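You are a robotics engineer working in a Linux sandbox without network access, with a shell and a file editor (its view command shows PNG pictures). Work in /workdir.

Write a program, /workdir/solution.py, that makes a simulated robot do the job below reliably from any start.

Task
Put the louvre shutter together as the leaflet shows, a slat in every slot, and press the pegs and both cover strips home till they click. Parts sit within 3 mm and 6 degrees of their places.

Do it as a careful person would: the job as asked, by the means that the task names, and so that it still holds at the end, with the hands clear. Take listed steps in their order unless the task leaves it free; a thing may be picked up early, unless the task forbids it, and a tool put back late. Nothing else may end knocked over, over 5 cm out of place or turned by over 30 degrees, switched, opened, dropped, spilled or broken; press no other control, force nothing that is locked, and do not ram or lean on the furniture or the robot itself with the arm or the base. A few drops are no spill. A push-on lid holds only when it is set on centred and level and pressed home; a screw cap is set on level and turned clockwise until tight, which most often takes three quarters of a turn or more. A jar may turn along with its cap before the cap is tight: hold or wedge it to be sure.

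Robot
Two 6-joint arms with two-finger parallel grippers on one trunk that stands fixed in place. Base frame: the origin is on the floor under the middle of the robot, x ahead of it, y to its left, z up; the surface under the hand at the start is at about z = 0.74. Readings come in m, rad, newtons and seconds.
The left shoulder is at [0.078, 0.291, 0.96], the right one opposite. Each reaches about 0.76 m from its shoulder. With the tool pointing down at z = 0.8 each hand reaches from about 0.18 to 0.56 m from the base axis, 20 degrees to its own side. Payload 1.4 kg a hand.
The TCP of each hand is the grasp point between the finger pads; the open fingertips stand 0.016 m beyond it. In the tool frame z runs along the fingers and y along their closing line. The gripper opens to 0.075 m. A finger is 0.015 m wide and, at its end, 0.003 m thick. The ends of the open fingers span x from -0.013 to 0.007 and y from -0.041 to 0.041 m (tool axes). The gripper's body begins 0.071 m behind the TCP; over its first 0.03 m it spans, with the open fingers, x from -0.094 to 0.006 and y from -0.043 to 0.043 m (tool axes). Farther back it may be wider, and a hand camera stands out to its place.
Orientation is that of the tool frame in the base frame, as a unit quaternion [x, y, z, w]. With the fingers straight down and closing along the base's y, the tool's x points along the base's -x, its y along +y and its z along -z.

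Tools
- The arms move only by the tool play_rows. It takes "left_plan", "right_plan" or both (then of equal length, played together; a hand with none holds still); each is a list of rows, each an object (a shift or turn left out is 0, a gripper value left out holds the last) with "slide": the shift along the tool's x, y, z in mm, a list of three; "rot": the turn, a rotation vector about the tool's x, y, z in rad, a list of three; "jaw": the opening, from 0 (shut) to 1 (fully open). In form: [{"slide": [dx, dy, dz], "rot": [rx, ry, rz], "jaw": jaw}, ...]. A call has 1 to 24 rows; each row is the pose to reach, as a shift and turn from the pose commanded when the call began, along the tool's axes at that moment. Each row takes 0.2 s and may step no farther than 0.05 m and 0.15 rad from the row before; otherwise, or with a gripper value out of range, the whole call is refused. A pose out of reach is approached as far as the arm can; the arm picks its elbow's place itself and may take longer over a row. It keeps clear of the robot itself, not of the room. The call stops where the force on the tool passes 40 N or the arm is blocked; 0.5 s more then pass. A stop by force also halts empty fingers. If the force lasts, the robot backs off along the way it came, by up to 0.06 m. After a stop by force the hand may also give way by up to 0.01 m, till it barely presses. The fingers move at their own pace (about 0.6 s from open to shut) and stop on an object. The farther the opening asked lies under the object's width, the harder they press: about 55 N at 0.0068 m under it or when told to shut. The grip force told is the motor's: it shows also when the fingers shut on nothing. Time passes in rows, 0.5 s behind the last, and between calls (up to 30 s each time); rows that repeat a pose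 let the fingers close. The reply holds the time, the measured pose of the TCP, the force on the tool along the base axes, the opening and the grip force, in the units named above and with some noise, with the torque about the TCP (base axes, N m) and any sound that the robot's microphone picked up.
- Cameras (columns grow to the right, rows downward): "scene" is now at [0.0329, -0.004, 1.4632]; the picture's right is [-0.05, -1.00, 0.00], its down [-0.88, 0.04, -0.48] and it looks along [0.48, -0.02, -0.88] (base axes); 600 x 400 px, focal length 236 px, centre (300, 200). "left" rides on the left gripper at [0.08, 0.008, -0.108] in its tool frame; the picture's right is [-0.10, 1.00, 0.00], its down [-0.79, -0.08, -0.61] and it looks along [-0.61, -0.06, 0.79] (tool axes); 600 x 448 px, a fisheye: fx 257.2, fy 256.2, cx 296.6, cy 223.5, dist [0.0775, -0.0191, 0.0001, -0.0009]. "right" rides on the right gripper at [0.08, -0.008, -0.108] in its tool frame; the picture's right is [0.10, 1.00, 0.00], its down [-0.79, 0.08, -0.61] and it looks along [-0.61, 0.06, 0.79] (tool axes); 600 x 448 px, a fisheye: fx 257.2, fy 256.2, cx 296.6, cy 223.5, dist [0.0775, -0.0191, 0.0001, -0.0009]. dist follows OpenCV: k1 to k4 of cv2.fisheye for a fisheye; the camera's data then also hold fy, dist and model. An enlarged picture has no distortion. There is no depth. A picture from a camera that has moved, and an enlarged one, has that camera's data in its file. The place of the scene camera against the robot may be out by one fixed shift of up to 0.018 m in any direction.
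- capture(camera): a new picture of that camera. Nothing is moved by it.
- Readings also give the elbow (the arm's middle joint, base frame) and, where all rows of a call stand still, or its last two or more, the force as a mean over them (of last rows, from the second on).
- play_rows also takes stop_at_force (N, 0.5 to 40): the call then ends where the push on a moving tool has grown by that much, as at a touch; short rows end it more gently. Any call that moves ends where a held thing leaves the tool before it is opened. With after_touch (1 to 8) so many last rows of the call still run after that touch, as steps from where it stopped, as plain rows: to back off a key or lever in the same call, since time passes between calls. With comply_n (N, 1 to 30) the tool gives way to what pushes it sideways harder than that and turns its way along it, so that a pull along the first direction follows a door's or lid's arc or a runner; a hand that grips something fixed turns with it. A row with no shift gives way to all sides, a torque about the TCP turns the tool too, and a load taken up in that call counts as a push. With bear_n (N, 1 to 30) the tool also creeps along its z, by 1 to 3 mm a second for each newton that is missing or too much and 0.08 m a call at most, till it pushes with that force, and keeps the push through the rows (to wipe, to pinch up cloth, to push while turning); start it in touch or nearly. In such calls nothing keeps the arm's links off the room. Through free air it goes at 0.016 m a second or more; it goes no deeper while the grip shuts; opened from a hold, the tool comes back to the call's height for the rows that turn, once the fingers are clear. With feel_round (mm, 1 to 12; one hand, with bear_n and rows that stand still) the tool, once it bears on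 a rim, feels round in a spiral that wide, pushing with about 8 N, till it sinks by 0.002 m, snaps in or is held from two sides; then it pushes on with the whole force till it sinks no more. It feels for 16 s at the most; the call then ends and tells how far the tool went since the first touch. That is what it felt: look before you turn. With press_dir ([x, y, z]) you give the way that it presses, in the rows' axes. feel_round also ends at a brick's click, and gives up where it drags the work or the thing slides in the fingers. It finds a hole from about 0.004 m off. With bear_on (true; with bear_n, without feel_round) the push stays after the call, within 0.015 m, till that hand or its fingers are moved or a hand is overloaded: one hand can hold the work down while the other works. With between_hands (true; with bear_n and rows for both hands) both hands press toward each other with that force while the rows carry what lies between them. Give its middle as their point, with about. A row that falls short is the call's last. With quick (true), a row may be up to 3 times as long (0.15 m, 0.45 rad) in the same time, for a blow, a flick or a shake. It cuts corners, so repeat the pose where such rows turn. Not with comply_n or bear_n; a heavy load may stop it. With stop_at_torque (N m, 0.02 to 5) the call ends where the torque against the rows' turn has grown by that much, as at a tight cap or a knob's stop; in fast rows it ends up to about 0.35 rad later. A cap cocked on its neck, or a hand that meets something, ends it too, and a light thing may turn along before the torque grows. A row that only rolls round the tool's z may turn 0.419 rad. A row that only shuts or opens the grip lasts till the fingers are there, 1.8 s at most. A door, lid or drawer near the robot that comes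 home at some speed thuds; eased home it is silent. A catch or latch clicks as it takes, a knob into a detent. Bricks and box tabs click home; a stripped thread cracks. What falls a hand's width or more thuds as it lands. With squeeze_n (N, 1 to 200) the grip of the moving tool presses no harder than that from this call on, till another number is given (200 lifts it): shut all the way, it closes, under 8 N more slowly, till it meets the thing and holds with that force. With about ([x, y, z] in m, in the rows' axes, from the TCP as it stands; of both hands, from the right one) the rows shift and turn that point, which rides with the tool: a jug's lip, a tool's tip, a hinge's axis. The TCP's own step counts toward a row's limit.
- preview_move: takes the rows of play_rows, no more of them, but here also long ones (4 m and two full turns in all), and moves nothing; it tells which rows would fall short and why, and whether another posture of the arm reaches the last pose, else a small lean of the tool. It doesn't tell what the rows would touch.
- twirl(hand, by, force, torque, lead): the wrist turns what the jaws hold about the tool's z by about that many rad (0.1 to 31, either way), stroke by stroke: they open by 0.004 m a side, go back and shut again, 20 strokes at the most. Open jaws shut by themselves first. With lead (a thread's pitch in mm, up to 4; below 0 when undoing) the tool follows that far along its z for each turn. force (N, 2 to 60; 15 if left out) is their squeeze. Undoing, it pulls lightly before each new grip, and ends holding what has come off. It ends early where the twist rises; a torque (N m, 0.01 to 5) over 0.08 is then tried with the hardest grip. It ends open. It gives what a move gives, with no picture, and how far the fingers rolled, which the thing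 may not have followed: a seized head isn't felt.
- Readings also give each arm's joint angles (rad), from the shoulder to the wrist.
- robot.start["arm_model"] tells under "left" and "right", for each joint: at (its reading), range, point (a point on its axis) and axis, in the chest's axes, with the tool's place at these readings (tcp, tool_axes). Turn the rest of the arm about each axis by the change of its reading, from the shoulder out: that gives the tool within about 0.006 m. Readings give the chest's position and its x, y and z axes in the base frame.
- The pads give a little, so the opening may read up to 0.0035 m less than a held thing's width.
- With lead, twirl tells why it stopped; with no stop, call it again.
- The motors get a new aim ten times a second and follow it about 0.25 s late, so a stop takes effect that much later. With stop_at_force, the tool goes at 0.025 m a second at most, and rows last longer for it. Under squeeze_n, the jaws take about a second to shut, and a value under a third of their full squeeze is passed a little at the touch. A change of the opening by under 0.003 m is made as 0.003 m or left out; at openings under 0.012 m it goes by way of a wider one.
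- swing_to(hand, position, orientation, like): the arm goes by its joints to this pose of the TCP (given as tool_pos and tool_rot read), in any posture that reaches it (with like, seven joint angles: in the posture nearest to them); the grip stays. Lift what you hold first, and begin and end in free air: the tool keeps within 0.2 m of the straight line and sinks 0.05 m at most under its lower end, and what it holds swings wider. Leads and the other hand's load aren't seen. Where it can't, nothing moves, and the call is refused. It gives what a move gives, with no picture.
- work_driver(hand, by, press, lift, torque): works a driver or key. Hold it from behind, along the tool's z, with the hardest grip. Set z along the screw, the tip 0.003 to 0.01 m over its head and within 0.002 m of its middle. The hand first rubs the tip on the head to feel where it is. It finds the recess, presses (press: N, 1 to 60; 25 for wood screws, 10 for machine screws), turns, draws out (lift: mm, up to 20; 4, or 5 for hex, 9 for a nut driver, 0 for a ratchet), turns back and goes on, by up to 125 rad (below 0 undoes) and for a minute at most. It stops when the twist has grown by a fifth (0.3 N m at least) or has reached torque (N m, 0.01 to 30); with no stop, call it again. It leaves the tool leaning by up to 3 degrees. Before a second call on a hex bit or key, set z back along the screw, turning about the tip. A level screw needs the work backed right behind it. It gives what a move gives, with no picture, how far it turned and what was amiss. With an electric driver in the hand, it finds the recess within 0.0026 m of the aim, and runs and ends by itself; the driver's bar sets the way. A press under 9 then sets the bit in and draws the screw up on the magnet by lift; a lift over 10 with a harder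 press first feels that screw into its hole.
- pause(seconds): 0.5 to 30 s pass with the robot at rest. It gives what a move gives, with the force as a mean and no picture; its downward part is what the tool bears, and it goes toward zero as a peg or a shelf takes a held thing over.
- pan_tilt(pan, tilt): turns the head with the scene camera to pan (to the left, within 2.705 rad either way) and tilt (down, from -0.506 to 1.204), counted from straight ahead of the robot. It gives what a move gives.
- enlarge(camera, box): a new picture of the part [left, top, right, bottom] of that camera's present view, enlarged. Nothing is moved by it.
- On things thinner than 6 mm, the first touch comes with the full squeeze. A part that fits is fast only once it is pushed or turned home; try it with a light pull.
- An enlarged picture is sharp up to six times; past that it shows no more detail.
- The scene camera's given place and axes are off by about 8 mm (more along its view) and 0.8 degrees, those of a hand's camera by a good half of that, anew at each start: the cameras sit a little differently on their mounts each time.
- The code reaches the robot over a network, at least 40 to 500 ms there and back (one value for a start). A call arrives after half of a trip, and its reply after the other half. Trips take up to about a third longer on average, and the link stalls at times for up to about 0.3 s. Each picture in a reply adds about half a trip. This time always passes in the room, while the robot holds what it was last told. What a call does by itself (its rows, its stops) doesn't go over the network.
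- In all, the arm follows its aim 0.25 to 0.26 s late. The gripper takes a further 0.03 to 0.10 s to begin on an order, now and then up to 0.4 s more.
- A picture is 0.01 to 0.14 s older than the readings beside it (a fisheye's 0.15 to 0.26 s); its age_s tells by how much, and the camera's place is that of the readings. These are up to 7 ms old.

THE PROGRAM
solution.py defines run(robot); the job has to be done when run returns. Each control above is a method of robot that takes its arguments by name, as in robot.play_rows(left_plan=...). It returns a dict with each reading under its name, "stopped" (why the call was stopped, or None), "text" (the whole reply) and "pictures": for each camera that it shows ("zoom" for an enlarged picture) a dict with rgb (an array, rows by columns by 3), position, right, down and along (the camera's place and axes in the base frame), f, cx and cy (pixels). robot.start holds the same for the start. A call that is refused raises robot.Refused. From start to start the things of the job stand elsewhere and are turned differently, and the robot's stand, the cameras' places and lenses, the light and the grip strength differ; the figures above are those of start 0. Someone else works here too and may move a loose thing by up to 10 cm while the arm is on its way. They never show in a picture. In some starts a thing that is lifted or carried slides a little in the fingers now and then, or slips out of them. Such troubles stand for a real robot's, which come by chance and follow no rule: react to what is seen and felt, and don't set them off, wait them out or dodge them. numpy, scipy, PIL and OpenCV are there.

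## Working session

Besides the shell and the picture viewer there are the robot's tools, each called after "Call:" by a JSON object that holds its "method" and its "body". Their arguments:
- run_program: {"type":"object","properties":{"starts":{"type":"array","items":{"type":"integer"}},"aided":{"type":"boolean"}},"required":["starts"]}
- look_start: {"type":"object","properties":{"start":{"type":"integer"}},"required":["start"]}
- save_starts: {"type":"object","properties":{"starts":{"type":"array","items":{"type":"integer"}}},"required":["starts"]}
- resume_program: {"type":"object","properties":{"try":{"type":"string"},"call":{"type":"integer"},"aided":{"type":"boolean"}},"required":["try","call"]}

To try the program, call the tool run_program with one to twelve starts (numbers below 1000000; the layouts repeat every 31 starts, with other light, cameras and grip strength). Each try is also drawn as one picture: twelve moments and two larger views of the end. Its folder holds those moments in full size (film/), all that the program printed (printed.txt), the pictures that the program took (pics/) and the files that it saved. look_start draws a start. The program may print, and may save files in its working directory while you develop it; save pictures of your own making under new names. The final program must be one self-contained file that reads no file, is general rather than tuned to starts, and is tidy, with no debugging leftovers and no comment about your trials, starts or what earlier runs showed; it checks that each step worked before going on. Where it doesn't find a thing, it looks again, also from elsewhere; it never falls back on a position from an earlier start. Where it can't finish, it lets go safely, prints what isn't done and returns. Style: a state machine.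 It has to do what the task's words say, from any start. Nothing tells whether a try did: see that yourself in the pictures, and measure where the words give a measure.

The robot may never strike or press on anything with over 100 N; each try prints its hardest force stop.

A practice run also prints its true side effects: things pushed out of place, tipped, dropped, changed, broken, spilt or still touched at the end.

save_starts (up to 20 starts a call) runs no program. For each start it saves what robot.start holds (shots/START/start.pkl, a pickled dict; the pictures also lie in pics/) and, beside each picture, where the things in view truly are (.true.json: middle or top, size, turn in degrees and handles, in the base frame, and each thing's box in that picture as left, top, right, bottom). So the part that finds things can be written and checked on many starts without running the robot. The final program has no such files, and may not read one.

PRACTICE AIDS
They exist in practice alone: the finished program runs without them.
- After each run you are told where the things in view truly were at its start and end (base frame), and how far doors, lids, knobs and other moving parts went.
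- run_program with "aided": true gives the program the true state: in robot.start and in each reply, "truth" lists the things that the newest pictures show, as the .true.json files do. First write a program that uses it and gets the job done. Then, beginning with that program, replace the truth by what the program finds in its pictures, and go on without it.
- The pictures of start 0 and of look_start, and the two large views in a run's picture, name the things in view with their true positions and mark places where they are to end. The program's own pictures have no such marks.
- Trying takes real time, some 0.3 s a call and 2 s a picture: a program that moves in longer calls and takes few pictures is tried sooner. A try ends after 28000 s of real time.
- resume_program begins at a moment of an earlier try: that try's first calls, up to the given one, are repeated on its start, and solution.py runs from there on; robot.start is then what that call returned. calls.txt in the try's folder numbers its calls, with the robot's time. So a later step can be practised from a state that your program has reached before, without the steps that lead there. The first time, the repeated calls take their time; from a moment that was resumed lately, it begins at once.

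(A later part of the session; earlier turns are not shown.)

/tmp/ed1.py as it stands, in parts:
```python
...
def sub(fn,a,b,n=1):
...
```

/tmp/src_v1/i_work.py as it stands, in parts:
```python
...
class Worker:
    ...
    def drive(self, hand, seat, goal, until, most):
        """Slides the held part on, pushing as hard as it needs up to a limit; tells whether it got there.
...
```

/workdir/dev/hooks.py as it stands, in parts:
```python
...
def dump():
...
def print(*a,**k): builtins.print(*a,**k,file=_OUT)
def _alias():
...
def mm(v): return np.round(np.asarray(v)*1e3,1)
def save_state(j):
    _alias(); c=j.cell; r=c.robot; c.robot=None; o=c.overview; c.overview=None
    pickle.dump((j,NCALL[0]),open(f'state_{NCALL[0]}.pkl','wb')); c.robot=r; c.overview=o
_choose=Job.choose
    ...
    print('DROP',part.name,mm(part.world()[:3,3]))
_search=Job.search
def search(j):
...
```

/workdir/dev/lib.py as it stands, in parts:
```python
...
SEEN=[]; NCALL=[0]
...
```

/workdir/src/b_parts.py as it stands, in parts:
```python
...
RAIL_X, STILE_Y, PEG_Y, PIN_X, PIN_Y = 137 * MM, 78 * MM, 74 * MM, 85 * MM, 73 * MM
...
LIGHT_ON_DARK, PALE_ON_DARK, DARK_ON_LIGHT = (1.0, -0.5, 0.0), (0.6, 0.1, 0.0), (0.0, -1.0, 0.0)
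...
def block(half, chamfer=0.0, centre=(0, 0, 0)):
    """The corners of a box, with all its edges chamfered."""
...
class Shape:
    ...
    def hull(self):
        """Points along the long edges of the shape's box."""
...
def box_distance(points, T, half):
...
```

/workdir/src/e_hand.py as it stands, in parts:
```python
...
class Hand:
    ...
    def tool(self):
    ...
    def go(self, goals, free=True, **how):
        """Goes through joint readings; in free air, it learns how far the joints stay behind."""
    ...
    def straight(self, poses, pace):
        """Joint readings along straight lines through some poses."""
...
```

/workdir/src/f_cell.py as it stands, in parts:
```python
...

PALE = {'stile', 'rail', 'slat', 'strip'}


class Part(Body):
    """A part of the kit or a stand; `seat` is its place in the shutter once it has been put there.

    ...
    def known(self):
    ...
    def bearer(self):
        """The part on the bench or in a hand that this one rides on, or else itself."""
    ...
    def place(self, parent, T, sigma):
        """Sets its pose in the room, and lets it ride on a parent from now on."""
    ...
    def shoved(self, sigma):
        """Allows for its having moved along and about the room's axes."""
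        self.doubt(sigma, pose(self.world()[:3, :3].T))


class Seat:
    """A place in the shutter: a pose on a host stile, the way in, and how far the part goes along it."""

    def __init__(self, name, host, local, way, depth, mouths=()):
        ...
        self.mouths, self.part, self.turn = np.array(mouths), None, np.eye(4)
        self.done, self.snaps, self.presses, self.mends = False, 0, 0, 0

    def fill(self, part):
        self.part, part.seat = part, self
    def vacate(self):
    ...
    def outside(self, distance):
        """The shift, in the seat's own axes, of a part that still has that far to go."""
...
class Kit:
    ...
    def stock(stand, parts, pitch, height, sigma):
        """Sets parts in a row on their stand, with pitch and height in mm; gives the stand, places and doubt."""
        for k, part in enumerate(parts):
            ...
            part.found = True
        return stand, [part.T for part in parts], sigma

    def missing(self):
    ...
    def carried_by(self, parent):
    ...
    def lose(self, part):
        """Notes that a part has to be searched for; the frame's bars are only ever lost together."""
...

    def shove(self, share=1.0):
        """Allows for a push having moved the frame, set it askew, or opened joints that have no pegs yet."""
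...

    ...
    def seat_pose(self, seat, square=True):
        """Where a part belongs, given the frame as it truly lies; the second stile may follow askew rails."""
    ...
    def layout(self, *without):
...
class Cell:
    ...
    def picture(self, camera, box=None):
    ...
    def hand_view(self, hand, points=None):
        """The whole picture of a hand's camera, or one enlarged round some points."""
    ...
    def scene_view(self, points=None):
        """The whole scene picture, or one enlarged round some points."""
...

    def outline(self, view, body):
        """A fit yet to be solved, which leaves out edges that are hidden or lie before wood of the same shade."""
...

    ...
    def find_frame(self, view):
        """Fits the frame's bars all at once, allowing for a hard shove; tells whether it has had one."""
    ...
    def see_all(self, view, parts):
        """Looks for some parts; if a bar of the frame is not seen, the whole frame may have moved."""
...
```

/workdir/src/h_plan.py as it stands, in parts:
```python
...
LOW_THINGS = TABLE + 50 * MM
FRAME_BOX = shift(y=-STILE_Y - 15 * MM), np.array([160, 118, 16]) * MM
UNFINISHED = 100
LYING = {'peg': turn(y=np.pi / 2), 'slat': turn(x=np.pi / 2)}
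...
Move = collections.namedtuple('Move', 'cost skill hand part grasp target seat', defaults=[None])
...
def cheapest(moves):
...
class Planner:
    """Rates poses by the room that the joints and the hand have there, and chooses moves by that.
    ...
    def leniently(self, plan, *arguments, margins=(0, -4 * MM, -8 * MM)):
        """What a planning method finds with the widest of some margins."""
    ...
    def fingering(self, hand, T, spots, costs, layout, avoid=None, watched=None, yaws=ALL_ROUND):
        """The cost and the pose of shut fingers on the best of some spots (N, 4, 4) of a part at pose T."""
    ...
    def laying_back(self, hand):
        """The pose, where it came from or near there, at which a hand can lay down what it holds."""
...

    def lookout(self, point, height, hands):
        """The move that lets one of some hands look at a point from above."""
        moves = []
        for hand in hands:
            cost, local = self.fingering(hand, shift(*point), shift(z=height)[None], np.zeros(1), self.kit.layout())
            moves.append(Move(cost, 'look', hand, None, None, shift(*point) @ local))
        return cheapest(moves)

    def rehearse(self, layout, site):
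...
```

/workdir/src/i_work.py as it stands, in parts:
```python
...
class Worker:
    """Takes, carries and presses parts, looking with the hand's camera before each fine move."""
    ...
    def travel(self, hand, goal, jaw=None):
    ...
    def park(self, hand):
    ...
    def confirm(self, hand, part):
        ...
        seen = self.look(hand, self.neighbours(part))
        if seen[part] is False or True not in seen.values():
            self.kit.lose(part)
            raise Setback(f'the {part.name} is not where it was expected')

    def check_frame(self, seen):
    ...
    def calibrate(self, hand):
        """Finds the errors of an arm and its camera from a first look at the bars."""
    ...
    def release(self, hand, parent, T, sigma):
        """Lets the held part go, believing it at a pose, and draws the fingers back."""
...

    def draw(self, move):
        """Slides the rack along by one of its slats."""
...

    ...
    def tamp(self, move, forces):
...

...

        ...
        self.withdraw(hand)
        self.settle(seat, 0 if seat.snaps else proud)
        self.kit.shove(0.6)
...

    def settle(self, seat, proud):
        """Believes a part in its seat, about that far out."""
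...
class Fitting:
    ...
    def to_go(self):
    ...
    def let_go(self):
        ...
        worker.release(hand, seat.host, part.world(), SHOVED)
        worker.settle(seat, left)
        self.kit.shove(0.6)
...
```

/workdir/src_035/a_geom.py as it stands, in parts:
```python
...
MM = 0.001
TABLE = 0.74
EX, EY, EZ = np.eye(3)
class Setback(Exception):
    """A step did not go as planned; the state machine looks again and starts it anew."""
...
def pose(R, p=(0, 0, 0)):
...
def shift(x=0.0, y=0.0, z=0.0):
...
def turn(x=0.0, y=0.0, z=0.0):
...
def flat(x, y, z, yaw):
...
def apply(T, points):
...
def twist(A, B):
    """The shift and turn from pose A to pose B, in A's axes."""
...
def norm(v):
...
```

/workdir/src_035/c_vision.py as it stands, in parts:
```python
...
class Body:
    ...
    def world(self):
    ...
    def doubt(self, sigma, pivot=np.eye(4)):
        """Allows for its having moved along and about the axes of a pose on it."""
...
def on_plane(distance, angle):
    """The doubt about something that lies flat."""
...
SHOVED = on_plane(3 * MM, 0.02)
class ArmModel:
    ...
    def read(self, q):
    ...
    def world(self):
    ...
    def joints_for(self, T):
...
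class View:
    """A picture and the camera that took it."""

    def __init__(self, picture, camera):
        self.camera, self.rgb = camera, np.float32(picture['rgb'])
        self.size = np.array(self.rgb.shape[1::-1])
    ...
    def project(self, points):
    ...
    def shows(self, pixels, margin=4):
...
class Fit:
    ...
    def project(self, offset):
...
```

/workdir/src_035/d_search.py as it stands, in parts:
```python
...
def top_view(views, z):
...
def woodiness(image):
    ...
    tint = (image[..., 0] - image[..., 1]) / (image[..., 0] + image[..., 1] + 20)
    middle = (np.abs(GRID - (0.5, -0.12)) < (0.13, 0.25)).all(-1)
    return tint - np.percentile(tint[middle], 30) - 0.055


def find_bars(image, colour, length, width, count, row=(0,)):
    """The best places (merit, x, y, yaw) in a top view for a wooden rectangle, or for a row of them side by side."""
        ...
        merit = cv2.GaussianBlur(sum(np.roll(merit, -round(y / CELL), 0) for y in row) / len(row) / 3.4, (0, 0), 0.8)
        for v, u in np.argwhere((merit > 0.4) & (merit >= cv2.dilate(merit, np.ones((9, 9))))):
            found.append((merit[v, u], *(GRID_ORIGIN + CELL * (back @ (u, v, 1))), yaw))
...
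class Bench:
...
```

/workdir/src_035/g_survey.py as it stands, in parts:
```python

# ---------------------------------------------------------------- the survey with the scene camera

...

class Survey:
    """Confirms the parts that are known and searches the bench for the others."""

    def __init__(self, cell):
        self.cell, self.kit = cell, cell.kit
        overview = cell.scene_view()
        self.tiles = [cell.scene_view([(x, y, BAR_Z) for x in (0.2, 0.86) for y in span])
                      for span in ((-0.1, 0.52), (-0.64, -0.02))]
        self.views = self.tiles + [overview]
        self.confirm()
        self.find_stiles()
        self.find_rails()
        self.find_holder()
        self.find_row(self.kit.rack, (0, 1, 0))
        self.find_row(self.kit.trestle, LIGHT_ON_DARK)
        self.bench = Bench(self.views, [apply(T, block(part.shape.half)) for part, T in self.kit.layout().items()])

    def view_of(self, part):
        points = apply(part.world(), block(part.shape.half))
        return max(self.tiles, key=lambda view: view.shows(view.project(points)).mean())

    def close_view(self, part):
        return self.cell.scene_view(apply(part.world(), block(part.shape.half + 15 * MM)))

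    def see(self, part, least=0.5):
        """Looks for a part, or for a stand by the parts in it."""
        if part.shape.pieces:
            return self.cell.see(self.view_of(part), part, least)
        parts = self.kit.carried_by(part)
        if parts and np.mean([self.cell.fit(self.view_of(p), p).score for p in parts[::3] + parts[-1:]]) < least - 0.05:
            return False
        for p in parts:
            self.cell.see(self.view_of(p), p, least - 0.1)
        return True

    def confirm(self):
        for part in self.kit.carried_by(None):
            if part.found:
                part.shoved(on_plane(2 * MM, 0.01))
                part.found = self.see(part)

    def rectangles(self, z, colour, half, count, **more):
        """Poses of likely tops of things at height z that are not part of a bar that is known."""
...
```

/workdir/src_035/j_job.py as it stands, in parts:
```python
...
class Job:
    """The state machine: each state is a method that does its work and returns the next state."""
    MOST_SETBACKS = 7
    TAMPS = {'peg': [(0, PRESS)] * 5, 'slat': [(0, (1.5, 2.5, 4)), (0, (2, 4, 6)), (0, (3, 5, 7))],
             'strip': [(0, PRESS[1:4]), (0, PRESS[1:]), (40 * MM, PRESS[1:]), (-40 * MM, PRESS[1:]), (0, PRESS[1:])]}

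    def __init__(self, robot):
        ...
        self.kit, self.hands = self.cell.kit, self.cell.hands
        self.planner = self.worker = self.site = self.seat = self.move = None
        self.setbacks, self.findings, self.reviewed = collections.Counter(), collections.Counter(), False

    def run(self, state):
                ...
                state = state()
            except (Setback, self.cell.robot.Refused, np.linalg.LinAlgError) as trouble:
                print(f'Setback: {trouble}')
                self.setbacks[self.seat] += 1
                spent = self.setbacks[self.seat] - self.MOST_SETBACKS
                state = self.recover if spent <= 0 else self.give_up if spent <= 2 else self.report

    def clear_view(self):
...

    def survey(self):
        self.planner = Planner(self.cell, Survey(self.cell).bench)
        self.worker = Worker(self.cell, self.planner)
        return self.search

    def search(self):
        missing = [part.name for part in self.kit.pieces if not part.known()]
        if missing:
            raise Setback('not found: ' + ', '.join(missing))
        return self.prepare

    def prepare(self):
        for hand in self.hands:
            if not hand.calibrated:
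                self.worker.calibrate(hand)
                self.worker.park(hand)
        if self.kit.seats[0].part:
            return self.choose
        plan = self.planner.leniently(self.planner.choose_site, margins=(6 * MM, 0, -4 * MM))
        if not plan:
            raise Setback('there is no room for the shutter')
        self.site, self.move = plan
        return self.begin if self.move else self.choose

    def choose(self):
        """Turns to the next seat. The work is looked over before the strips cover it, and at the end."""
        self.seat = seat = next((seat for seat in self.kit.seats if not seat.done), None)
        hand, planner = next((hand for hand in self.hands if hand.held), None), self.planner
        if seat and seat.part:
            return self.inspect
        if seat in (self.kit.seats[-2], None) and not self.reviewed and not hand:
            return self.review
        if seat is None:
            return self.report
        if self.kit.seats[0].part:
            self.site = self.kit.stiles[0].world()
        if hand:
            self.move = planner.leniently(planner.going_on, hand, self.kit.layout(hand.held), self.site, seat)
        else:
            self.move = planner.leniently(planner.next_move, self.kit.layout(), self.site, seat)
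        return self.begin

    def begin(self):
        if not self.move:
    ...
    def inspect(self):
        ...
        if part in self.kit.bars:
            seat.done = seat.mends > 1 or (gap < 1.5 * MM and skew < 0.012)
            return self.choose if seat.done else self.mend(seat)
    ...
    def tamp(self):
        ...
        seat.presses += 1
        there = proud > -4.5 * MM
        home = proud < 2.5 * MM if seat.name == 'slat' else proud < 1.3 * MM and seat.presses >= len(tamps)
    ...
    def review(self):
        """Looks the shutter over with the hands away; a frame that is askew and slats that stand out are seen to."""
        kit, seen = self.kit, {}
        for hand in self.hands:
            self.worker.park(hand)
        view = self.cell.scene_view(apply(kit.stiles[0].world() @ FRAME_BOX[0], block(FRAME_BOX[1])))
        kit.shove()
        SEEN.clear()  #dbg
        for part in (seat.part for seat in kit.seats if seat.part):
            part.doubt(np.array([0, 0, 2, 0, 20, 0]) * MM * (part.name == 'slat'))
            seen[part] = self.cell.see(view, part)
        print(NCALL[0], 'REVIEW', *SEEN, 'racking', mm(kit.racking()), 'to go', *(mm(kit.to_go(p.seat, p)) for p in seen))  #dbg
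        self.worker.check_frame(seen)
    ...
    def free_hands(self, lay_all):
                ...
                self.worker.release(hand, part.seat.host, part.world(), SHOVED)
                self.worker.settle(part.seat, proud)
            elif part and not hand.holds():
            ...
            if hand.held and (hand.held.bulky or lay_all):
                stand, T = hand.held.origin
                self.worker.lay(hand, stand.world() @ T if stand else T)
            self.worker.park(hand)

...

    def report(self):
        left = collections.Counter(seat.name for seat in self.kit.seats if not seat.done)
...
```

```bash
cd /workdir && cat /tmp/ed1.py; cat > /tmp/e.py <<'EOF'
exec(open('/tmp/ed1.py').read())
G='src/g_survey.py'
s=open(G).read()
head=s[:s.index("class Survey:")]
rest=s[s.index("    def rectangles(self"):]
head=head.replace("the survey with the scene camera","the survey")
head=head.rstrip('\n')+'''
LIES = {'slat': [turn(y=pitch) @ turn(x=roll) for pitch in (0, 0.24, -0.24)
                 for roll in (np.pi / 2, 0.7, -0.7, 0, 1.15, -1.15)],
        'strip': [turn(y=pitch) @ turn(x=roll) for pitch in (0, 0.14, -0.14) for roll in (0, 0.65, -0.65)],
        'peg': [turn(y=pitch * np.pi / 2) for pitch in (1, -1, 0.75, -0.75)]}
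ANYHOW = np.array([3, 3, 6, 120, 120, 80]) * MM
Guess = collections.namedtuple('Guess', 'parent T sigma')


'''
mid='''class Survey:
    """Confirms the parts that are known and searches for the others, with the scene camera or with a hand's.

    Its `leads` are places where a fallen part may lie, for a hand's camera to look at.
    """

    def __init__(self, cell, hand=None):
        self.cell, self.kit, self.hand, self.leads = cell, cell.kit, hand, []
        if hand:
            self.views = self.tiles = [cell.hand_view(hand)]
            cell.see_all(self.views[0], [part for part in self.kit.layout() if part.shape.pieces])
        else:
            overview = cell.scene_view()
            self.tiles = [cell.scene_view([(x, y, BAR_Z) for x in (0.2, 0.86) for y in span])
                          for span in ((-0.1, 0.52), (-0.64, -0.02))]
            self.views = self.tiles + [overview]
            self.confirm()
            self.find_stiles()
            self.confirm_joints()
        self.find_stiles()
        self.find_rails()
        self.find_holder()
        self.find_row(self.kit.rack, (0, 1, 0))
        self.find_row(self.kit.trestle, LIGHT_ON_DARK)
        for part in self.kit.missing():
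            if not part.bulky and not part.found:
                self.find_fallen(part)

    def bench(self):
        return Bench(self.views, [apply(T, block(part.shape.half)) for part, T in self.kit.layout().items()])

    def view_of(self, part):
        points = apply(part.world(), block(part.shape.half))
        return max(self.tiles, key=lambda view: view.shows(view.project(points)).mean())

    def close_view(self, part):
        points = apply(part.world(), block(part.shape.half + 15 * MM))
        if not self.hand:
            return self.cell.scene_view(points)
        return self.cell.hand_view(self.hand, points) if part.name == 'peg' else self.views[0]

    def see(self, part, least=0.5):
        """Looks for a part, or for a stand by the parts in it."""
        if part.shape.pieces:
            return self.cell.see(self.view_of(part), part, least)
        parts = self.kit.carried_by(part)
        if parts and np.mean([self.cell.fit(self.view_of(p), p).score for p in parts[::3] + parts[-1:]]) < least - 0.05:
            return False
        for p in parts:
            self.cell.see(self.view_of(p), p, least - 0.1)
        return True

    def confirm(self):
        """What has gone astray is searched for afresh; the frame counts as seen if most of its bars are."""
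        for part in self.kit.carried_by(None):
            if part.found and part.seat:
                view = self.cell.frame_view()
                self.kit.shove()
                self.cell.find_frame(view)
                seen = [self.cell.see(view, bar) for bar in self.kit.bars if bar.bearer() is part]
                part.found = seen[0] or seen.count(True) > seen.count(False)
            elif part.found:
                part.shoved(on_plane(2 * MM, 0.01))
                part.found = not part.astray and self.see(part)

    def confirm_joints(self):
        """Till the pegs are in, a bar that is not where it was put may have slipped in its joint or out of it."""
        kit, first = self.kit, self.kit.stiles[0]
        joints = [seat for seat in reversed(kit.frame_seats[1:]) if seat.part and seat.part.parent is first]
        if not joints or not first.found or any(seat.part for seat in kit.peg_seats):
            return
        view, free = self.cell.frame_view(), not any(hand.held for hand in self.cell.hands)
        for seat in joints:
            bar, believed = seat.part, Guess(first, seat.part.world(), SHOVED)
            if self.cell.see(view, bar) is False:
                bar.found = False
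                merit, guess = self.likeliest(view, bar, self.in_seat(seat))
                bar.found = True
                bar.suppose(guess if merit > 0.55 else believed)
                self.cell.see(view, bar)
                if free:
                    seat.done, seat.mends = False, 0
                if free and merit <= 0.55 and (bar in kit.stiles or not kit.frame_seats[-1].part):
                    seat.vacate()
                    kit.lose(bar)

'''
tail='''

    def in_seat(self, seat):
        """Guesses at a part that is some way into a seat."""
        sigma = on_plane(4 * MM, 0.04) if seat in self.kit.frame_seats else np.array([2.5, 2.5, 3.5, 20, 20, 20]) * MM
        return [Guess(seat.host, self.kit.seat_pose(seat) @ seat.outside(out) @ seat.turn, sigma)
                for out in np.arange(0, seat.depth - 5 * MM, 8 * MM)]

    def on_stand(self, part):
        """Guesses at a part that stands at a free place of its stand."""
        stand, places = self.kit.stocks[part.name]
        return [Guess(stand, stand.world() @ T, np.array([2, 2, 2, 30, 30, 30]) * MM) for T in places
                if all(norm((T - other.T)[:3, 3]) > 14 * MM for other in self.kit.carried_by(stand))]

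    def lying(self, part, T):
        """Guesses at a part that lies somehow on the line of sight through a level pose."""
        sight = T[:3, 3] - self.views[0].camera.world()[:3, 3]
        ways, guesses = np.outer(np.arange(70, -10, -1) * MM, sight / sight[2]), []
        for lie in LIES[part.name]:
            points = apply(T @ lie, part.shape.hull()) + ways[:, None]
            above = points[..., 2].min(1) - TABLE
            clear = above > -0.5 * MM
            for other, U in self.kit.layout().items():
                half = np.maximum(other.shape.half - np.array([3, 3, 0]) * MM, 8 * MM * EY)
                clear &= box_distance(points, U, half).min(1) > 0
            for k in np.flatnonzero(clear[:-1] & ~clear[1:]):
                level = above[k] < MM and abs(lie[2] @ lie[2] ** 3 - 1) < 1e-6 and part.name != 'strip'
                guesses.append(Guess(None, shift(*ways[k]) @ T @ lie, on_plane(3 * MM, 0.08) if level else ANYHOW))
        return guesses

    def likeliest(self, view, part, guesses):
        """The guess that explains most edges of a picture which no known part explains, and its merit."""
        if view.known is None:
            outlines = [self.cell.outline(view, p).project(np.zeros(6))[:2] for p in self.kit.layout() if p.shape.pieces]
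            view.known = [np.vstack(both) for both in zip(np.zeros((2, 0, 2)), *outlines)]
        merits = []
        for guess in guesses:
            part.suppose(guess)
            fit = self.cell.fit(view, part)
            pixels, normals, _ = fit.project(fit.offset)
            near = norm(pixels[:, None] - view.known[0]) < 2.2 * MM * view.focal[0] / norm(fit.start[:3, 3])
            new = (~(near & (normals @ view.known[1].T > 0.9)).any(1)).sum()
            merits.append(fit.score * min(1.3 * new, fit.count) / (fit.count + 8) - 0.03 * (guess.sigma is ANYHOW))
        return max(zip(merits, guesses), key=lambda pair: pair[0], default=(0, None))

    def find_fallen(self, part):
        """Searches for a small part on its stand, in the next seat and wherever the pictures show its like."""
        long, wide, thin = np.sort(part.shape.half)[::-1]
        seat = next(seat for seat in self.kit.seats if seat.name == part.name and not seat.part)
        last, image = Guess(None, part.world(), ANYHOW), top_view(self.views, TABLE + 2 * thin)
        groups = [[last]] + [[guess] for guess in self.on_stand(part)] + [self.in_seat(seat)] * bool(seat.host.seat)
        for width in {'slat': (2 * wide, wide)}.get(part.name, (2 * wide,)):
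            groups += [self.lying(part, flat(x, y, TABLE + 2 * thin, yaw))
                       for _, x, y, yaw in find_bars(image, part.shape.colour, 2 * long, width, 20, least=0.1)]
        rough, fine = [], []
        for group in filter(None, groups):
            part.suppose(group[0])
            rough.append((*self.likeliest(self.view_of(part), part, group[:4]), group))
        for _, guess, group in sorted(rough, key=lambda entry: -entry[0])[:5]:
            part.suppose(guess)
            view = self.close_view(part)
            fine.append((*self.likeliest(view, part, group), view))
        fine.sort(key=lambda entry: -entry[0])
        print('FALLEN', part.name, bool(self.hand), [(round(m, 2), getattr(g.parent, 'name', 0), mm(g.T[:3, 3]).round().tolist(), g.T[2, :3].round(1).tolist()) for m, g, _ in fine])  #dbg
        self.leads += [last.T[:3, 3]] + [guess.T[:3, 3] for merit, guess, _ in fine[2::-1] if merit > 0.4]
        merit, guess, view = fine[0]
        part.suppose(guess if merit > 0.4 else last)
        if merit > 0.55 and (self.hand or guess.parent) and self.cell.see(view, part):
            self.kit.recover(part, seat)
'''
rest=rest.rstrip('\n')+tail
open(G,'w').write(head+mid+rest)

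sub('src/d_search.py','def find_bars(image, colour, length, width, count, row=(0,)):','def find_bars(image, colour, length, width, count, row=(0,), least=0.4):',1)
sub('src/d_search.py','np.argwhere((merit > 0.4) &','np.argwhere((merit > least) &',1)
sub('src/d_search.py','''    middle = (np.abs(GRID - (0.5, -0.12)) < (0.13, 0.25)).all(-1)
    return tint - np.percentile(tint[middle], 30) - 0.055''','''    middle = (np.abs(GRID - (0.5, -0.12)) < (0.13, 0.25)).all(-1) & image.any(-1)
    return tint - np.percentile(np.append(tint[middle], 0), 30) - 0.055''',1)
sub('src/c_vision.py','''    """A picture and the camera that took it."""

    def __init__(self, picture, camera):
        self.camera, self.rgb = camera, np.float32(picture['rgb'])''','''    """A picture and the camera that took it; a search notes the edges of the `known` parts in it."""

    def __init__(self, picture, camera):
        self.camera, self.rgb, self.known = camera, np.float32(picture['rgb']), None''',1)
F='src/f_cell.py'
sub(F,'''        self.doubt(sigma, pose(self.world()[:3, :3].T))
''','''        self.doubt(sigma, pose(self.world()[:3, :3].T))

    def suppose(self, guess):
        self.place(guess.parent, guess.T, np.zeros(6))
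        self.shoved(guess.sigma)
''',1)
sub(F,'''with pitch and height in mm; gives the stand, places and doubt."""''','''with pitch and height in mm; gives the stand and the places."""''',1)
sub(F,"        return stand, [part.T for part in parts], sigma\n","        return stand, [part.T for part in parts]\n",1)
sub(F,'''    def shove(self, share=1.0):''','''    def recover(self, part, seat):
        """Notes that a small part has turned up: in a seat that was free, on its stand, or astray."""
        part.found, part.astray = True, part.parent is None
        if part.parent is seat.host and self.to_go(seat, part) < seat.depth - 5 * MM:
            seat.fill(part)
            self.settle(seat, self.to_go(seat, part))
        elif part.parent is seat.host:
            part.suppose(Guess(None, part.world(), ANYHOW / 2))
            part.astray = True

    def settle(self, seat, proud):
        """Believes a part in its seat, about that far out."""
        if seat.part.astray:
            seat.part.astray, seat.turn = False, np.eye(4)
        sigma = np.abs(seat.outside(2 * MM + max(proud, 0) / 2)[:3, 3]) + 0.6 * MM
        T = self.seat_pose(seat) @ seat.outside(max(proud, 0)) @ seat.turn
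        seat.part.place(seat.host, T, np.r_[sigma, 0.005, 0.005, 0.012])

    def shove(self, share=1.0):''',1)
sub(F,'''        self.done, self.snaps, self.presses, self.mends = False, 0, 0, 0

    def direction''','''        self.turn, self.done, self.snaps, self.presses, self.mends = np.eye(4), False, 0, 0, 0

    def direction''',1)
sub(F,'''    def outline(self, view, body):''','''    def frame_view(self):
        return self.scene_view(apply(self.kit.stiles[0].world() @ FRAME_BOX[0], block(FRAME_BOX[1])))

    def outline(self, view, body):''',1)
sub(F,'''PALE = {'stile', 'rail', 'slat', 'strip'}
''','''PALE = {'stile', 'rail', 'slat', 'strip'}
FRAME_BOX = shift(y=-STILE_Y - 15 * MM), np.array([160, 118, 16]) * MM
ANYHOW = np.array([3, 3, 6, 120, 120, 80]) * MM  # the doubt about something that does not lie flat
Guess = collections.namedtuple('Guess', 'parent T sigma')
''',1)
sub(G,'''ANYHOW = np.array([3, 3, 6, 120, 120, 80]) * MM
Guess = collections.namedtuple('Guess', 'parent T sigma')
''','',1)
sub('src/h_plan.py','FRAME_BOX = shift(y=-STILE_Y - 15 * MM), np.array([160, 118, 16]) * MM\n','',1)
W='src/i_work.py'
s=open(W).read(); a=s.index("    def settle(self, seat, proud):"); b=s.index("\nKnack = ")
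open(W,'w').write(s[:a].rstrip('\n')+'\n\n'+s[b:])
sub(W,'self.settle(seat, 0 if','self.kit.settle(seat, 0 if',1)
sub(W,'worker.settle(seat, left)','self.kit.settle(seat, left)',1)
sub(W,'''        if seen[part] is False or True not in seen.values():
            self.kit.lose(part)
''','''        if seen[part] is False or True not in seen.values():
            if True in seen.values() or len(seen) == 1:
                self.kit.lose(part)
''',1)
sub(W,'''    def draw(self, move):''','''    def set_down(self, hand):
        """Lowers the held part where the hand is, till it meets something, and lets it go."""
        part = hand.held
        height = apply(part.world(), block(part.shape.half))[:, 2].min() - TABLE
        hand.drive(hand.straight([shift(z=-height) @ hand.tool()], 10 * MM), stop_at_force=8)
        self.release(hand, None, part.world(), SHOVED)
        self.kit.lose(part)

    def draw(self, move):''',1)
EOF
python3 /tmp/e.py; grep -n "seat.turn\|\.turn =" src/*.py | head -30
```

```text
import re
def sub(fn,a,b,n=1):
    p='/workdir/src/'+fn; s=open(p).read(); assert s.count(a)>=1,(fn,a); assert n==0 or s.count(a)==n,(fn,a,s.count(a)); open(p,'w').write(s.replace(a,b))
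src/f_cell.py:44:        self.mouths, self.part, self.turn = np.array(mouths), None, np.eye(4)
src/f_cell.py:170:        return abs(twist(self.seat_pose(seat) @ seat.turn, part.world())[5])
src/g_survey.py:194:        return [Guess(seat.host, self.kit.seat_pose(seat) @ seat.outside(out) @ seat.turn, sigma)
src/i_work.py:200:        self.release(hand, seat.host, self.kit.seat_pose(seat) @ seat.turn, Kit.IN_HOLDER)
src/i_work.py:256:        home, way = self.kit.seat_pose(seat) @ seat.turn @ local, seat.direction()
src/i_work.py:280:            seat.part.astray, seat.turn = False, np.eye(4)
src/i_work.py:282:        T = self.kit.seat_pose(seat) @ seat.outside(max(proud, 0)) @ seat.turn
src/i_work.py:312:        self.seat.turn = ends[(ends * off).sum((1, 2)).argmax()]
src/i_work.py:331:        T = shift(*self.bias - self.drift) @ self.kit.seat_pose(seat, bool(part.seat)) @ seat.outside(out) @ seat.turn
src/i_work.py:501:        print('   seated', part.name, mm(left), mm(twist(seat.host.world() @ seat.local @ seat.turn, part.world())))  #dbgTraceback (most recent call last):
  File "/tmp/e.py", line 177, in <module>
    sub('src/d_search.py','def find_bars(image, colour, length, width, count, row=(0,)):','def find_bars(image, colour, length, width, count, row=(0,), least=0.4):',1)
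    ~~~^^^^^^^^^^^^^^^^^^^^^^^^^^^^^^^^^^^^^^^^^^^^^^^^^^^^^^^^^^^^^^^^^^^^^^^^^^^^^^^^^^^^^^^^^^^^^^^^^^^^^^^^^^^^^^^^^^^^^^^^^^^^^^^^^^^^^^^^^^^^^^^^^^^^^^^^^^^^^^^^
  File "<string>", line 3, in sub
FileNotFoundError: [Errno 2] No such file or directory: '/workdir/src/src/d_search.py'
```

```bash
cd /workdir && python3 - <<'EOF'
s=open('/tmp/e.py').read()
rest=s[s.index("sub('src/d_search.py','def find_bars"):]
exec(open('/tmp/ed1.py').read())
_sub=sub
def sub(f,a,b,n=1): _sub(f.replace('src/',''),a,b,n)
G='src/g_survey.py'
exec(rest)
EOF
cat > /tmp/e.py <<'EOF'
exec(open('/tmp/ed1.py').read())
J='j_job.py'
sub(J,'''    MOST_SETBACKS = 7
''','''    MOST_SETBACKS = 7
    LOOKOUTS = [(x, y, BAR_Z + 0.05) for x in (0.55, 0.4) for y in (-0.35, 0.2, -0.08)]
''')
sub(J,'''        self.planner = self.worker = self.site = self.seat = self.move = None
        self.setbacks, self.findings, self.reviewed = collections.Counter(), collections.Counter(), False
''','''        self.scene = self.planner = self.worker = self.site = self.seat = self.move = None
        self.setbacks, self.detours, self.findings = (collections.Counter() for _ in range(3))
        self.lookouts, self.reviewed = [], False
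''')
sub(J,'''            except (Setback, self.cell.robot.Refused, np.linalg.LinAlgError) as trouble:
                print(f'Setback: {trouble}')
''','''            except Exception as trouble:
                print(f'Setback: {trouble}')
                print(traceback.format_exc()) if not isinstance(trouble, Setback) else None  #dbg
''')
sub(J,'''                state = self.recover if spent <= 0 else self.give_up if spent <= 2 else self.report
''','''                state = self.recover if spent <= 0 else {1: self.give_up, 2: self.abandon}.get(spent, self.report)
''')
s=open('/workdir/src/'+J).read()
a=s.index("    def survey(self):"); b=s.index("    def begin(self):")
s=s[:a]+'''    def survey(self):
        self.scene = Survey(self.cell)
        self.lookouts = self.LOOKOUTS + self.scene.leads
        return self.chart

    def chart(self):
        """Maps the bench and, once there are bars to do it by, calibrates the hands."""
        self.planner = Planner(self.cell, self.scene.bench())
        self.worker = Worker(self.cell, self.planner)
        for hand in self.hands:
            if not hand.calibrated and sum(bar.known() for bar in self.kit.bars) > 1:
                self.worker.calibrate(hand)
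                self.worker.park(hand)
        return self.search if self.kit.missing() and self.lookouts else self.prepare

    def search(self):
        """Looks for what is missing from elsewhere, with a hand's camera."""
        move = self.planner.leniently(self.planner.lookout, self.lookouts.pop())
        if move:
            self.worker.park(self.cell.other(move.hand))
            self.worker.travel(move.hand, move.hand.arm.joints_for(move.target))
            Survey(self.cell, move.hand)
        return self.chart

    def prepare(self):
        """Chooses the site. Work goes on without a small part that has gone missing, as far as it can."""
        missing = [part for part in self.kit.missing() if part.bulky or part.found]
        if missing:
            raise Setback('not found: ' + ', '.join(part.name for part in missing))
        if self.kit.seats[0].part:
            return self.choose
        plan = self.planner.leniently(self.planner.choose_site, margins=(6 * MM, 0, -4 * MM))
        if not plan:
            raise Setback('there is no room for the shutter')
        self.site, self.move = plan
        return self.begin if self.move else self.choose

    def choose(self):
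        """Turns to the next seat. The work is looked over before the strips cover it, and at the end."""
        kit, planner = self.kit, self.planner
        self.seat = seat = next((seat for seat in kit.seats if not seat.done), None)
        hand = next((hand for hand in self.hands if hand.held), None)
        if seat and seat.part:
            return self.inspect
        if seat in (kit.seats[-2], None) and not self.reviewed and not hand:
            return self.review
        if seat is None:
            return self.report
        site = kit.stiles[0].world() if kit.seats[0].part else self.site
        drift = twist(self.site, site)
        if seat is kit.seats[1] and (norm(drift[:3]) > 12 * MM or abs(drift[5]) > 0.09) and self.findings['adrift'] < 2:
            self.findings['adrift'] += 1
            kit.seats[0].vacate()
            return self.choose
        if hand:
            self.move = planner.leniently(planner.going_on, hand, kit.layout(hand.held), site, seat)
        else:
            plans = [planner.delivery] * (self.detours[seat] > 5) + [planner.next_move] * (self.detours[seat] < 12)
            self.move = next(filter(None, (planner.leniently(plan, kit.layout(), site, seat) for plan in plans)), None)
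            self.detours[seat] += bool(self.move and not self.move.seat)
        return self.begin

'''+s[b:]
open('/workdir/src/'+J,'w').write(s)
sub(J,"(gap < 1.5 * MM and skew < 0.012)","(gap < 2.2 * MM and skew < 0.015)")
sub(J,"there = proud > -4.5 * MM","there = proud > SUNK")
sub(J,'''        kit, seen = self.kit, {}
        for hand in self.hands:
            self.worker.park(hand)
        view = self.cell.scene_view(apply(kit.stiles[0].world() @ FRAME_BOX[0], block(FRAME_BOX[1])))
        kit.shove()
        SEEN.clear()  #dbg
        for part in (seat.part for seat in kit.seats if seat.part):
            part.doubt(np.array([0, 0, 2, 0, 20, 0]) * MM * (part.name == 'slat'))
            seen[part] = self.cell.see(view, part)
''','''        kit = self.kit
        for hand in self.hands:
            self.worker.park(hand)
        kit.shove()
        for seat in (seat for seat in kit.slat_seats if seat.part):
            seat.part.doubt(np.array([0, 0, 2, 0, 20, 0]) * MM)
        SEEN.clear()  #dbg
        seen = self.cell.see_all(self.cell.frame_view(), [seat.part for seat in kit.seats if seat.part])
''')
sub(J,"self.worker.settle(part.seat, proud)","self.kit.settle(part.seat, proud)")
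sub(J,'''                stand, T = hand.held.origin
                self.worker.lay(hand, stand.world() @ T if stand else T)
''','''                self.worker.lay(hand, self.planner.laying_back(hand))
''')
sub(J,'''    def report(self):''','''    def abandon(self):
        for hand in self.hands:
            if hand.held:
                self.worker.set_down(hand)
        return self.report

    def report(self):''')
sub('h_plan.py','''    def lookout(self, point, height, hands):
        """The move that lets one of some hands look at a point from above."""
        moves = []
        for hand in hands:
            cost, local = self.fingering(hand, shift(*point), shift(z=height)[None], np.zeros(1), self.kit.layout())
            moves.append(Move(cost, 'look', hand, None, None, shift(*point) @ local))
        return cheapest(moves)
''','''    def lookout(self, point):
        """The move that lets an empty hand look at a point from above, if need be from farther back."""
        backs, moves = np.arange(4) * 40 * MM, []
        spots = np.array([shift(-back, 0, 80 * MM) for back in backs])
        for hand in (hand for hand in self.cell.hands if not hand.held):
            cost, local = self.fingering(hand, shift(*point), spots, 20 * backs, self.kit.layout(),
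                                         watched=block(np.array([70, 70, 0]) * MM))
            moves.append(Move(cost, 'look', hand, None, None, shift(*point) @ local))
        return cheapest(moves)
''')
EOF
python3 /tmp/e.py; python3 - <<'EOF'
s=open('/workdir/dev/hooks.py').read()
s=s[:s.index("_search=Job.search")]
s+='''_survey=Job.survey
def survey(j):
    if j.worker:
        _alias(); c=j.cell; r=c.robot; c.robot=None; o,sc=c.overview,j.scene; c.overview=j.scene=None
        pickle.dump((j,NCALL[0]),open(f'survey_{NCALL[0]}.pkl','wb')); c.robot=r; c.overview=o; j.scene=sc
    t0=time.time(); n=NCALL[0]; SEEN.clear(); s=_survey(j); print(n,'SURVEY',round(time.time()-t0),'s; missing',[p.name for p in j.kit.missing()],*SEEN[:30]); return s
Job.survey=survey
_search=Job.search
def search(j):
    print(NCALL[0],'SEARCH',mm(j.lookouts[-1])); s=_search(j); print('   missing',[p.name for p in j.kit.missing()],'astray',[(p.name,mm(p.world()[:3,3]),p.world()[2,:3].round(2)) for p in j.kit.pieces if p.astray]); return s
Job.search=search
'''
s=s.replace("""o=c.overview; c.overview=None
    pickle.dump((j,NCALL[0]),open(f'state_{NCALL[0]}.pkl','wb')); c.robot=r; c.overview=o""","""o,sc=c.overview,j.scene; c.overview=j.scene=None
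    pickle.dump((j,NCALL[0]),open(f'state_{NCALL[0]}.pkl','wb')); c.robot=r; c.overview=o; j.scene=sc""")
open('/workdir/dev/hooks.py','w').write(s)
EOF
./mk.sh 'BUDGET=3300'; cat dev/lib.py dev/mock.py dev/t13.py; ls runs/*/drop_*.pkl
```

```text
import glob,pickle,sys,time,json
for _f in sorted(glob.glob('/workdir/src/*.py')): exec(compile(open(_f).read(),_f,'exec'))
SEEN=[]; NCALL=[0]
np.set_printoptions(precision=4,suppress=True,linewidth=170)
def save(ims,cols=1,fn='/tmp/a.png'):
    w=max(i.shape[1] for i in ims); rows=[]
    for k in range(0,len(ims),cols):
        h=max(i.shape[0] for i in ims[k:k+cols]); r=np.zeros((h,w*cols,3),np.uint8)
        for j,i in enumerate(ims[k:k+cols]): r[:i.shape[0],j*w:j*w+i.shape[1]]=np.clip(i,0,255) if i.ndim==3 else np.clip(i,0,255)[...,None]
        rows.append(r)
    cv2.imwrite(fn,np.vstack(rows)[...,::-1])
def log_of(s): return pickle.load(open(f'/workdir/runs/{"011" if s<10 else "012"}_start{s}/log.pkl','rb'))
def draw_fit(im,f,sc=1,col=(0,255,0)):
    if len(f.edges)<1: return im
    px,n,J=f.project(f.offset); w,s=f.measure(px,n,3)
    for u,a,b in zip(px,w,s): cv2.circle(im,tuple(np.round((u+.5)*sc-.5).astype(int).tolist()),1 if sc>1 else 0,col if b>0 and abs(a)<1 else (255,0,0),-1)
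    return im
def rectify(v,T,ax,lim,res,at=0):
    a=np.arange(lim[0],lim[1],res); b=np.arange(lim[2],lim[3],res)[::-1]
    X=np.full((len(b),len(a),3),float(at)); X[...,ax[0]]=a[None]; X[...,ax[1]]=b[:,None]
    u=v.project(apply(T,X)); im=cv2.remap(v.rgb,u[...,0].astype(np.float32),u[...,1].astype(np.float32),cv2.INTER_CUBIC)
    return np.clip(im,0,255).astype(np.uint8),a,b
def grid(im,a,b,step=.005):
    im=im.copy()
    for x in np.arange(np.ceil(a.min()/step),a.max()/step):
        i=int(np.argmin(abs(a-x*step))); im[::4,i]=(0,255,255) if x%2==0 else (0,120,255)
        if x%2==0: cv2.putText(im,f'{x*step*1000:.0f}',(i+1,10),0,.35,(255,255,255))
    for y in np.arange(np.ceil(b.min()/step),b.max()/step):
        i=int(np.argmin(abs(b-y*step))); im[i,::4]=(0,255,255) if y%2==0 else (0,120,255)
        if y%2==0: cv2.putText(im,f'{y*step*1000:.0f}',(1,i-1),0,.35,(255,255,255))
    return im
import types
def load_state(fn):
    m=types.ModuleType('<run_path>'); m.__dict__.update(globals()); sys.modules['<run_path>']=m
    return pickle.load(open(fn,'rb'))[0]
def log_at(run):
    import os
    if os.path.exists(f'/workdir/runs/{run}/log.pkl'): return {l['n']:l for l in pickle.load(open(f'/workdir/runs/{run}/log.pkl','rb'))}
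    f=open(f'/workdir/runs/{run}/logs.pkl','rb'); o={}
    while True:
        try: l=pickle.load(f); o[l['n']]=l
        except EOFError: return o
COLS=[(255,0,0),(0,160,0),(0,0,255),(220,140,0),(160,0,200),(0,170,170),(0,0,0)]
def scatter(series,xl,yl,title='',size=300,line=False):
    im=np.full((size,size,3),255,np.uint8)
    def P(x,y): return int((x-xl[0])/(xl[1]-xl[0])*size),int(size-(y-yl[0])/(yl[1]-yl[0])*size)
    cv2.line(im,P(xl[0],0),P(xl[1],0),(200,200,200)); cv2.line(im,P(0,yl[0]),P(0,yl[1]),(200,200,200)); cv2.rectangle(im,(0,0),(size-1,size-1),(0,0,0))
    for c,(x,y) in zip(itertools.cycle(COLS),series):
        for a,b in zip(x,y):
            if np.isfinite(a+b): cv2.circle(im,P(a,b),2,c,-1)
    cv2.putText(im,f'{title} x{xl} y{yl}',(3,12),0,.38,(0,0,0)); return im
exec(open('/workdir/dev/lib.py').read())
VERB='-v' in sys.argv
def say(h,*tag):
    if VERB: print(NCALL[0],h.name[0],*tag)
def mm(v): return np.round(np.asarray(v)*1e3,1)
import builtins
def print(*a,**k):
    if VERB or not any(w in str(a) for w in ('look','site','seated','to go','calibrate')): builtins.print(*a,**k)
class Fake:
    class Refused(Exception): pass
    def __init__(s,c): s.c=c; s.T={h.name:forward(h.side,h.aim) for h in c.hands}; s.w={h.name:h.width for h in c.hands}; s.t=0; s.near=1
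    def reply(s):
        r=dict(text='',stopped=None,time=s.t)
        for h in s.c.hands:
            q=inverse(h.side,s.T[h.name]); r[h.name+'_joint angles']=np.insert(q,2,0); r[h.name+'_tool_pos']=s.T[h.name][:3,3]; r[h.name+'_grip_width']=s.w[h.name]; r[h.name+'_force']=np.zeros(3)
        return r
    def play_rows(s,**a):
        NCALL[0]+=1
        for h in s.c.hands:
            rows=a.get(h.name+'_plan')
            if rows:
                assert len(rows)<=24; o=s.T[h.name]; s.t+=.2*len(rows)+.8
                for r in rows:
                    T=o@from_twist(np.r_[np.array(r['slide'])*MM,r['rot']]); d=twist(s.T[h.name],T); assert norm(d[:3])<.05 and norm(d[3:])<.15,d
                    s.T[h.name]=T; q=inverse(h.side,T)
                    if leeway(q)<0: print('LIMIT',h.name,q)
                    if 'jaw' in r:
                        s.w[h.name]=r['jaw']*OPENING
                        if r['jaw']==0 and GRASPING: s.w[h.name]=2*J.move.part.shape.half[1]
        return s.reply()
    def pause(s,**a): return s.reply()
    def pan_tilt(s,**a): return s.reply()
Cell.hand_view=lambda s,h,p=None:types.SimpleNamespace(camera=h.camera)
Cell.see=lambda s,v,b,least=0:True
Cell.scene_view=lambda s,p=None:types.SimpleNamespace(camera=None)
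Cell.fit=lambda s,v,b:types.SimpleNamespace(score=1.0,count=100)
GRASPING=[]
_grasp=Worker.grasp
def grasp(s,m):
    _grip=Hand.grip
    def grip(h,o):
        GRASPING.append(1); r=_grip(h,o); GRASPING.clear(); return r
    Hand.grip=grip
    try: _grasp(s,m)
    finally: Hand.grip=_grip
Worker.grasp=grasp
_tamp=Worker.tamp
def tamp(s,move,*a):
    r=_tamp(s,move,*a); move.seat.snaps+=move.seat.name!='slat'; return 0.0
Worker.tamp=tamp
Hand.FRICTION=np.zeros(6)
Hand.FLEX=Hand.BACKLASH=np.zeros(6)
_drive=Hand.drive
def drive(s,goals,force=0*EZ,**how):
    give=s.give(force); give*=s.MOST_YIELD/max(np.abs(give).max(),s.MOST_YIELD); q=goals[-1]+give
    if leeway(q)<0: print('PUSH LIMIT',s.name,force.round(1),q)
    return _drive(s,goals,-s.weight()*EZ,**how)
Hand.drive=drive
for s in [int(a) for a in sys.argv[1:] if a.isdigit()]:
    c0=pickle.load(open(f'/tmp/surv{s}.pkl','rb')); st=pickle.load(open(f'/workdir/shots/{s}/start.pkl','rb'))
    J=Job(types.SimpleNamespace(start=st)); c=J.cell
    for a,b in zip(J.kit.parts,c0.kit.parts): a.T,a.found=b.T,b.found
    for h in c.hands: h.aim=h.motors=h.rest.copy(); h.arm.read(h.rest.copy()); h.calibrated=True
    c.robot=Fake(c); J.planner=Planner(c,c0.bench); J.worker=Worker(c,J.planner); print('== start',s)
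    state=J.prepare
    try:
        while state:
            if state==J.review and '-r' in sys.argv and not J.findings['askew']: J.kit.stiles[1].T=J.kit.stiles[1].T@shift(0.003)
            if state==J.square: J.kit.stiles[1].T=J.kit.stiles[1].T@shift(-0.003*0.9)
            state=state()
            if state==J.begin and J.move: m=J.move; print(f'seat {J.kit.seats.index(J.seat or J.kit.seats[0])} t={c.robot.t:.0f} n={NCALL[0]}',m.skill,m.hand.name,m.part.name,bool(m.seat),round(m.cost,1))
    except Setback as e: print('SETBACK',e)
exec(open('/workdir/dev/lib.py').read())
def picture_of(c,P,site,layout):
    im=np.zeros(GRID.shape[:2]+(3,),np.uint8); b=c.bench
    im[b.room>0]=(60,100,60); im[b.to_low==0]=(120,120,120); im[b.to_tall==0]=(200,60,60)
    for p,T in layout.items(): cv2.fillConvexPoly(im,outline(apply(T,block(p.shape.half))),(230,200,120) if p.grasps else (110,70,40))
    for p,T in layout.items():
        if p.grasps: cv2.fillConvexPoly(im,outline(apply(T,block(p.shape.half))),(230,200,120))
    if site is not None:
        for s in c.kit.frame_seats: cv2.polylines(im,[outline(apply(site@s.local,block(c.kit.suiting(s)[0].shape.half)))],True,(0,255,255) if s.depth else (255,0,255))
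    return np.ascontiguousarray(im.transpose(1,0,2)[::-1,::-1])[60:]
def fresh(s):
    c0=pickle.load(open(f'/tmp/surv{s}.pkl','rb')); st=pickle.load(open(f'/workdir/shots/{s}/start.pkl','rb'))
    J=Job(types.SimpleNamespace(start=st)); c=J.cell
    for a,b in zip(J.kit.parts,c0.kit.parts): a.T,a.found=b.T,b.found
    for h in c.hands: h.aim=h.motors=h.rest.copy(); h.arm.read(h.rest.copy()); h.calibrated=True
    c.bench=c0.bench; J.planner=Planner(c,c0.bench); J.worker=Worker(c,J.planner); return J
def mm(v): return np.round(np.asarray(v)*1e3,1)
if __name__=='__main__':
  for s in map(int,sys.argv[1:]):
    J=fresh(s); c,P,K=J.cell,J.planner,J.kit; t=time.time(); lay=K.layout(); print('== start',s,'front %.3f left %.3f'%(c.bench.front,c.bench.left_edge))
    try:
        site,m=P.leniently(P.choose_site,margins=(6*MM,0,-4*MM)) or (None,None)
        if m: print('NUDGE',(m.target-m.part.world())[:2,3]); m.part.place(None,m.target,np.zeros(6))
    except Setback as e: print('ERR',repr(e)); site=None
    cv2.imwrite(f'/tmp/site{s}.png',picture_of(c,P,site,lay)[...,::-1]); o=[]
    if site is not None:
        seats=list(K.seats)
        for _ in range(34):
            m=P.leniently(P.next_move,K.layout(),site,seats[0])
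            if not m: o.append('FAIL:'+seats.pop(0).name)
            else:
                d=(m.target-m.part.world())[:3,3]
                o.append(f"{m.hand.name[0].upper()}{m.part.name[:2]}{'' if m.seat else '*'+m.skill+'(%d)'%(norm(d)*1e3*np.sign(d[0]))}:{m.cost:.1f}")
                if m.skill=='draw': K.rack.T=shift(*d)@K.rack.T; K.drawn-=d[0]
                else: m.part.place(None,m.target,np.zeros(6))
                if m.seat: seats.pop(0).fill(m.part)
            if not seats: break
    print(' '.join(o),f'{time.time()-t:.0f}s',flush=True)
runs/032_start0/drop_552.pkl
runs/032_start6/drop_126.pkl
runs/033_start10/drop_60.pkl
runs/034_start1/drop_552.pkl
runs/034_start12/drop_387.pkl
runs/034_start12/drop_399.pkl
runs/034_start13/drop_615.pkl
runs/034_start14/drop_293.pkl
runs/034_start14/drop_305.pkl
runs/034_start15/drop_304.pkl
runs/034_start15/drop_316.pkl
runs/034_start15/drop_353.pkl
runs/034_start15/drop_365.pkl
runs/034_start16/drop_421.pkl
runs/034_start16/drop_678.pkl
runs/034_start19/drop_535.pkl
runs/034_start6/drop_742.pkl
runs/035_start0/drop_345.pkl
runs/035_start12/drop_686.pkl
runs/035_start18/drop_792.pkl
```

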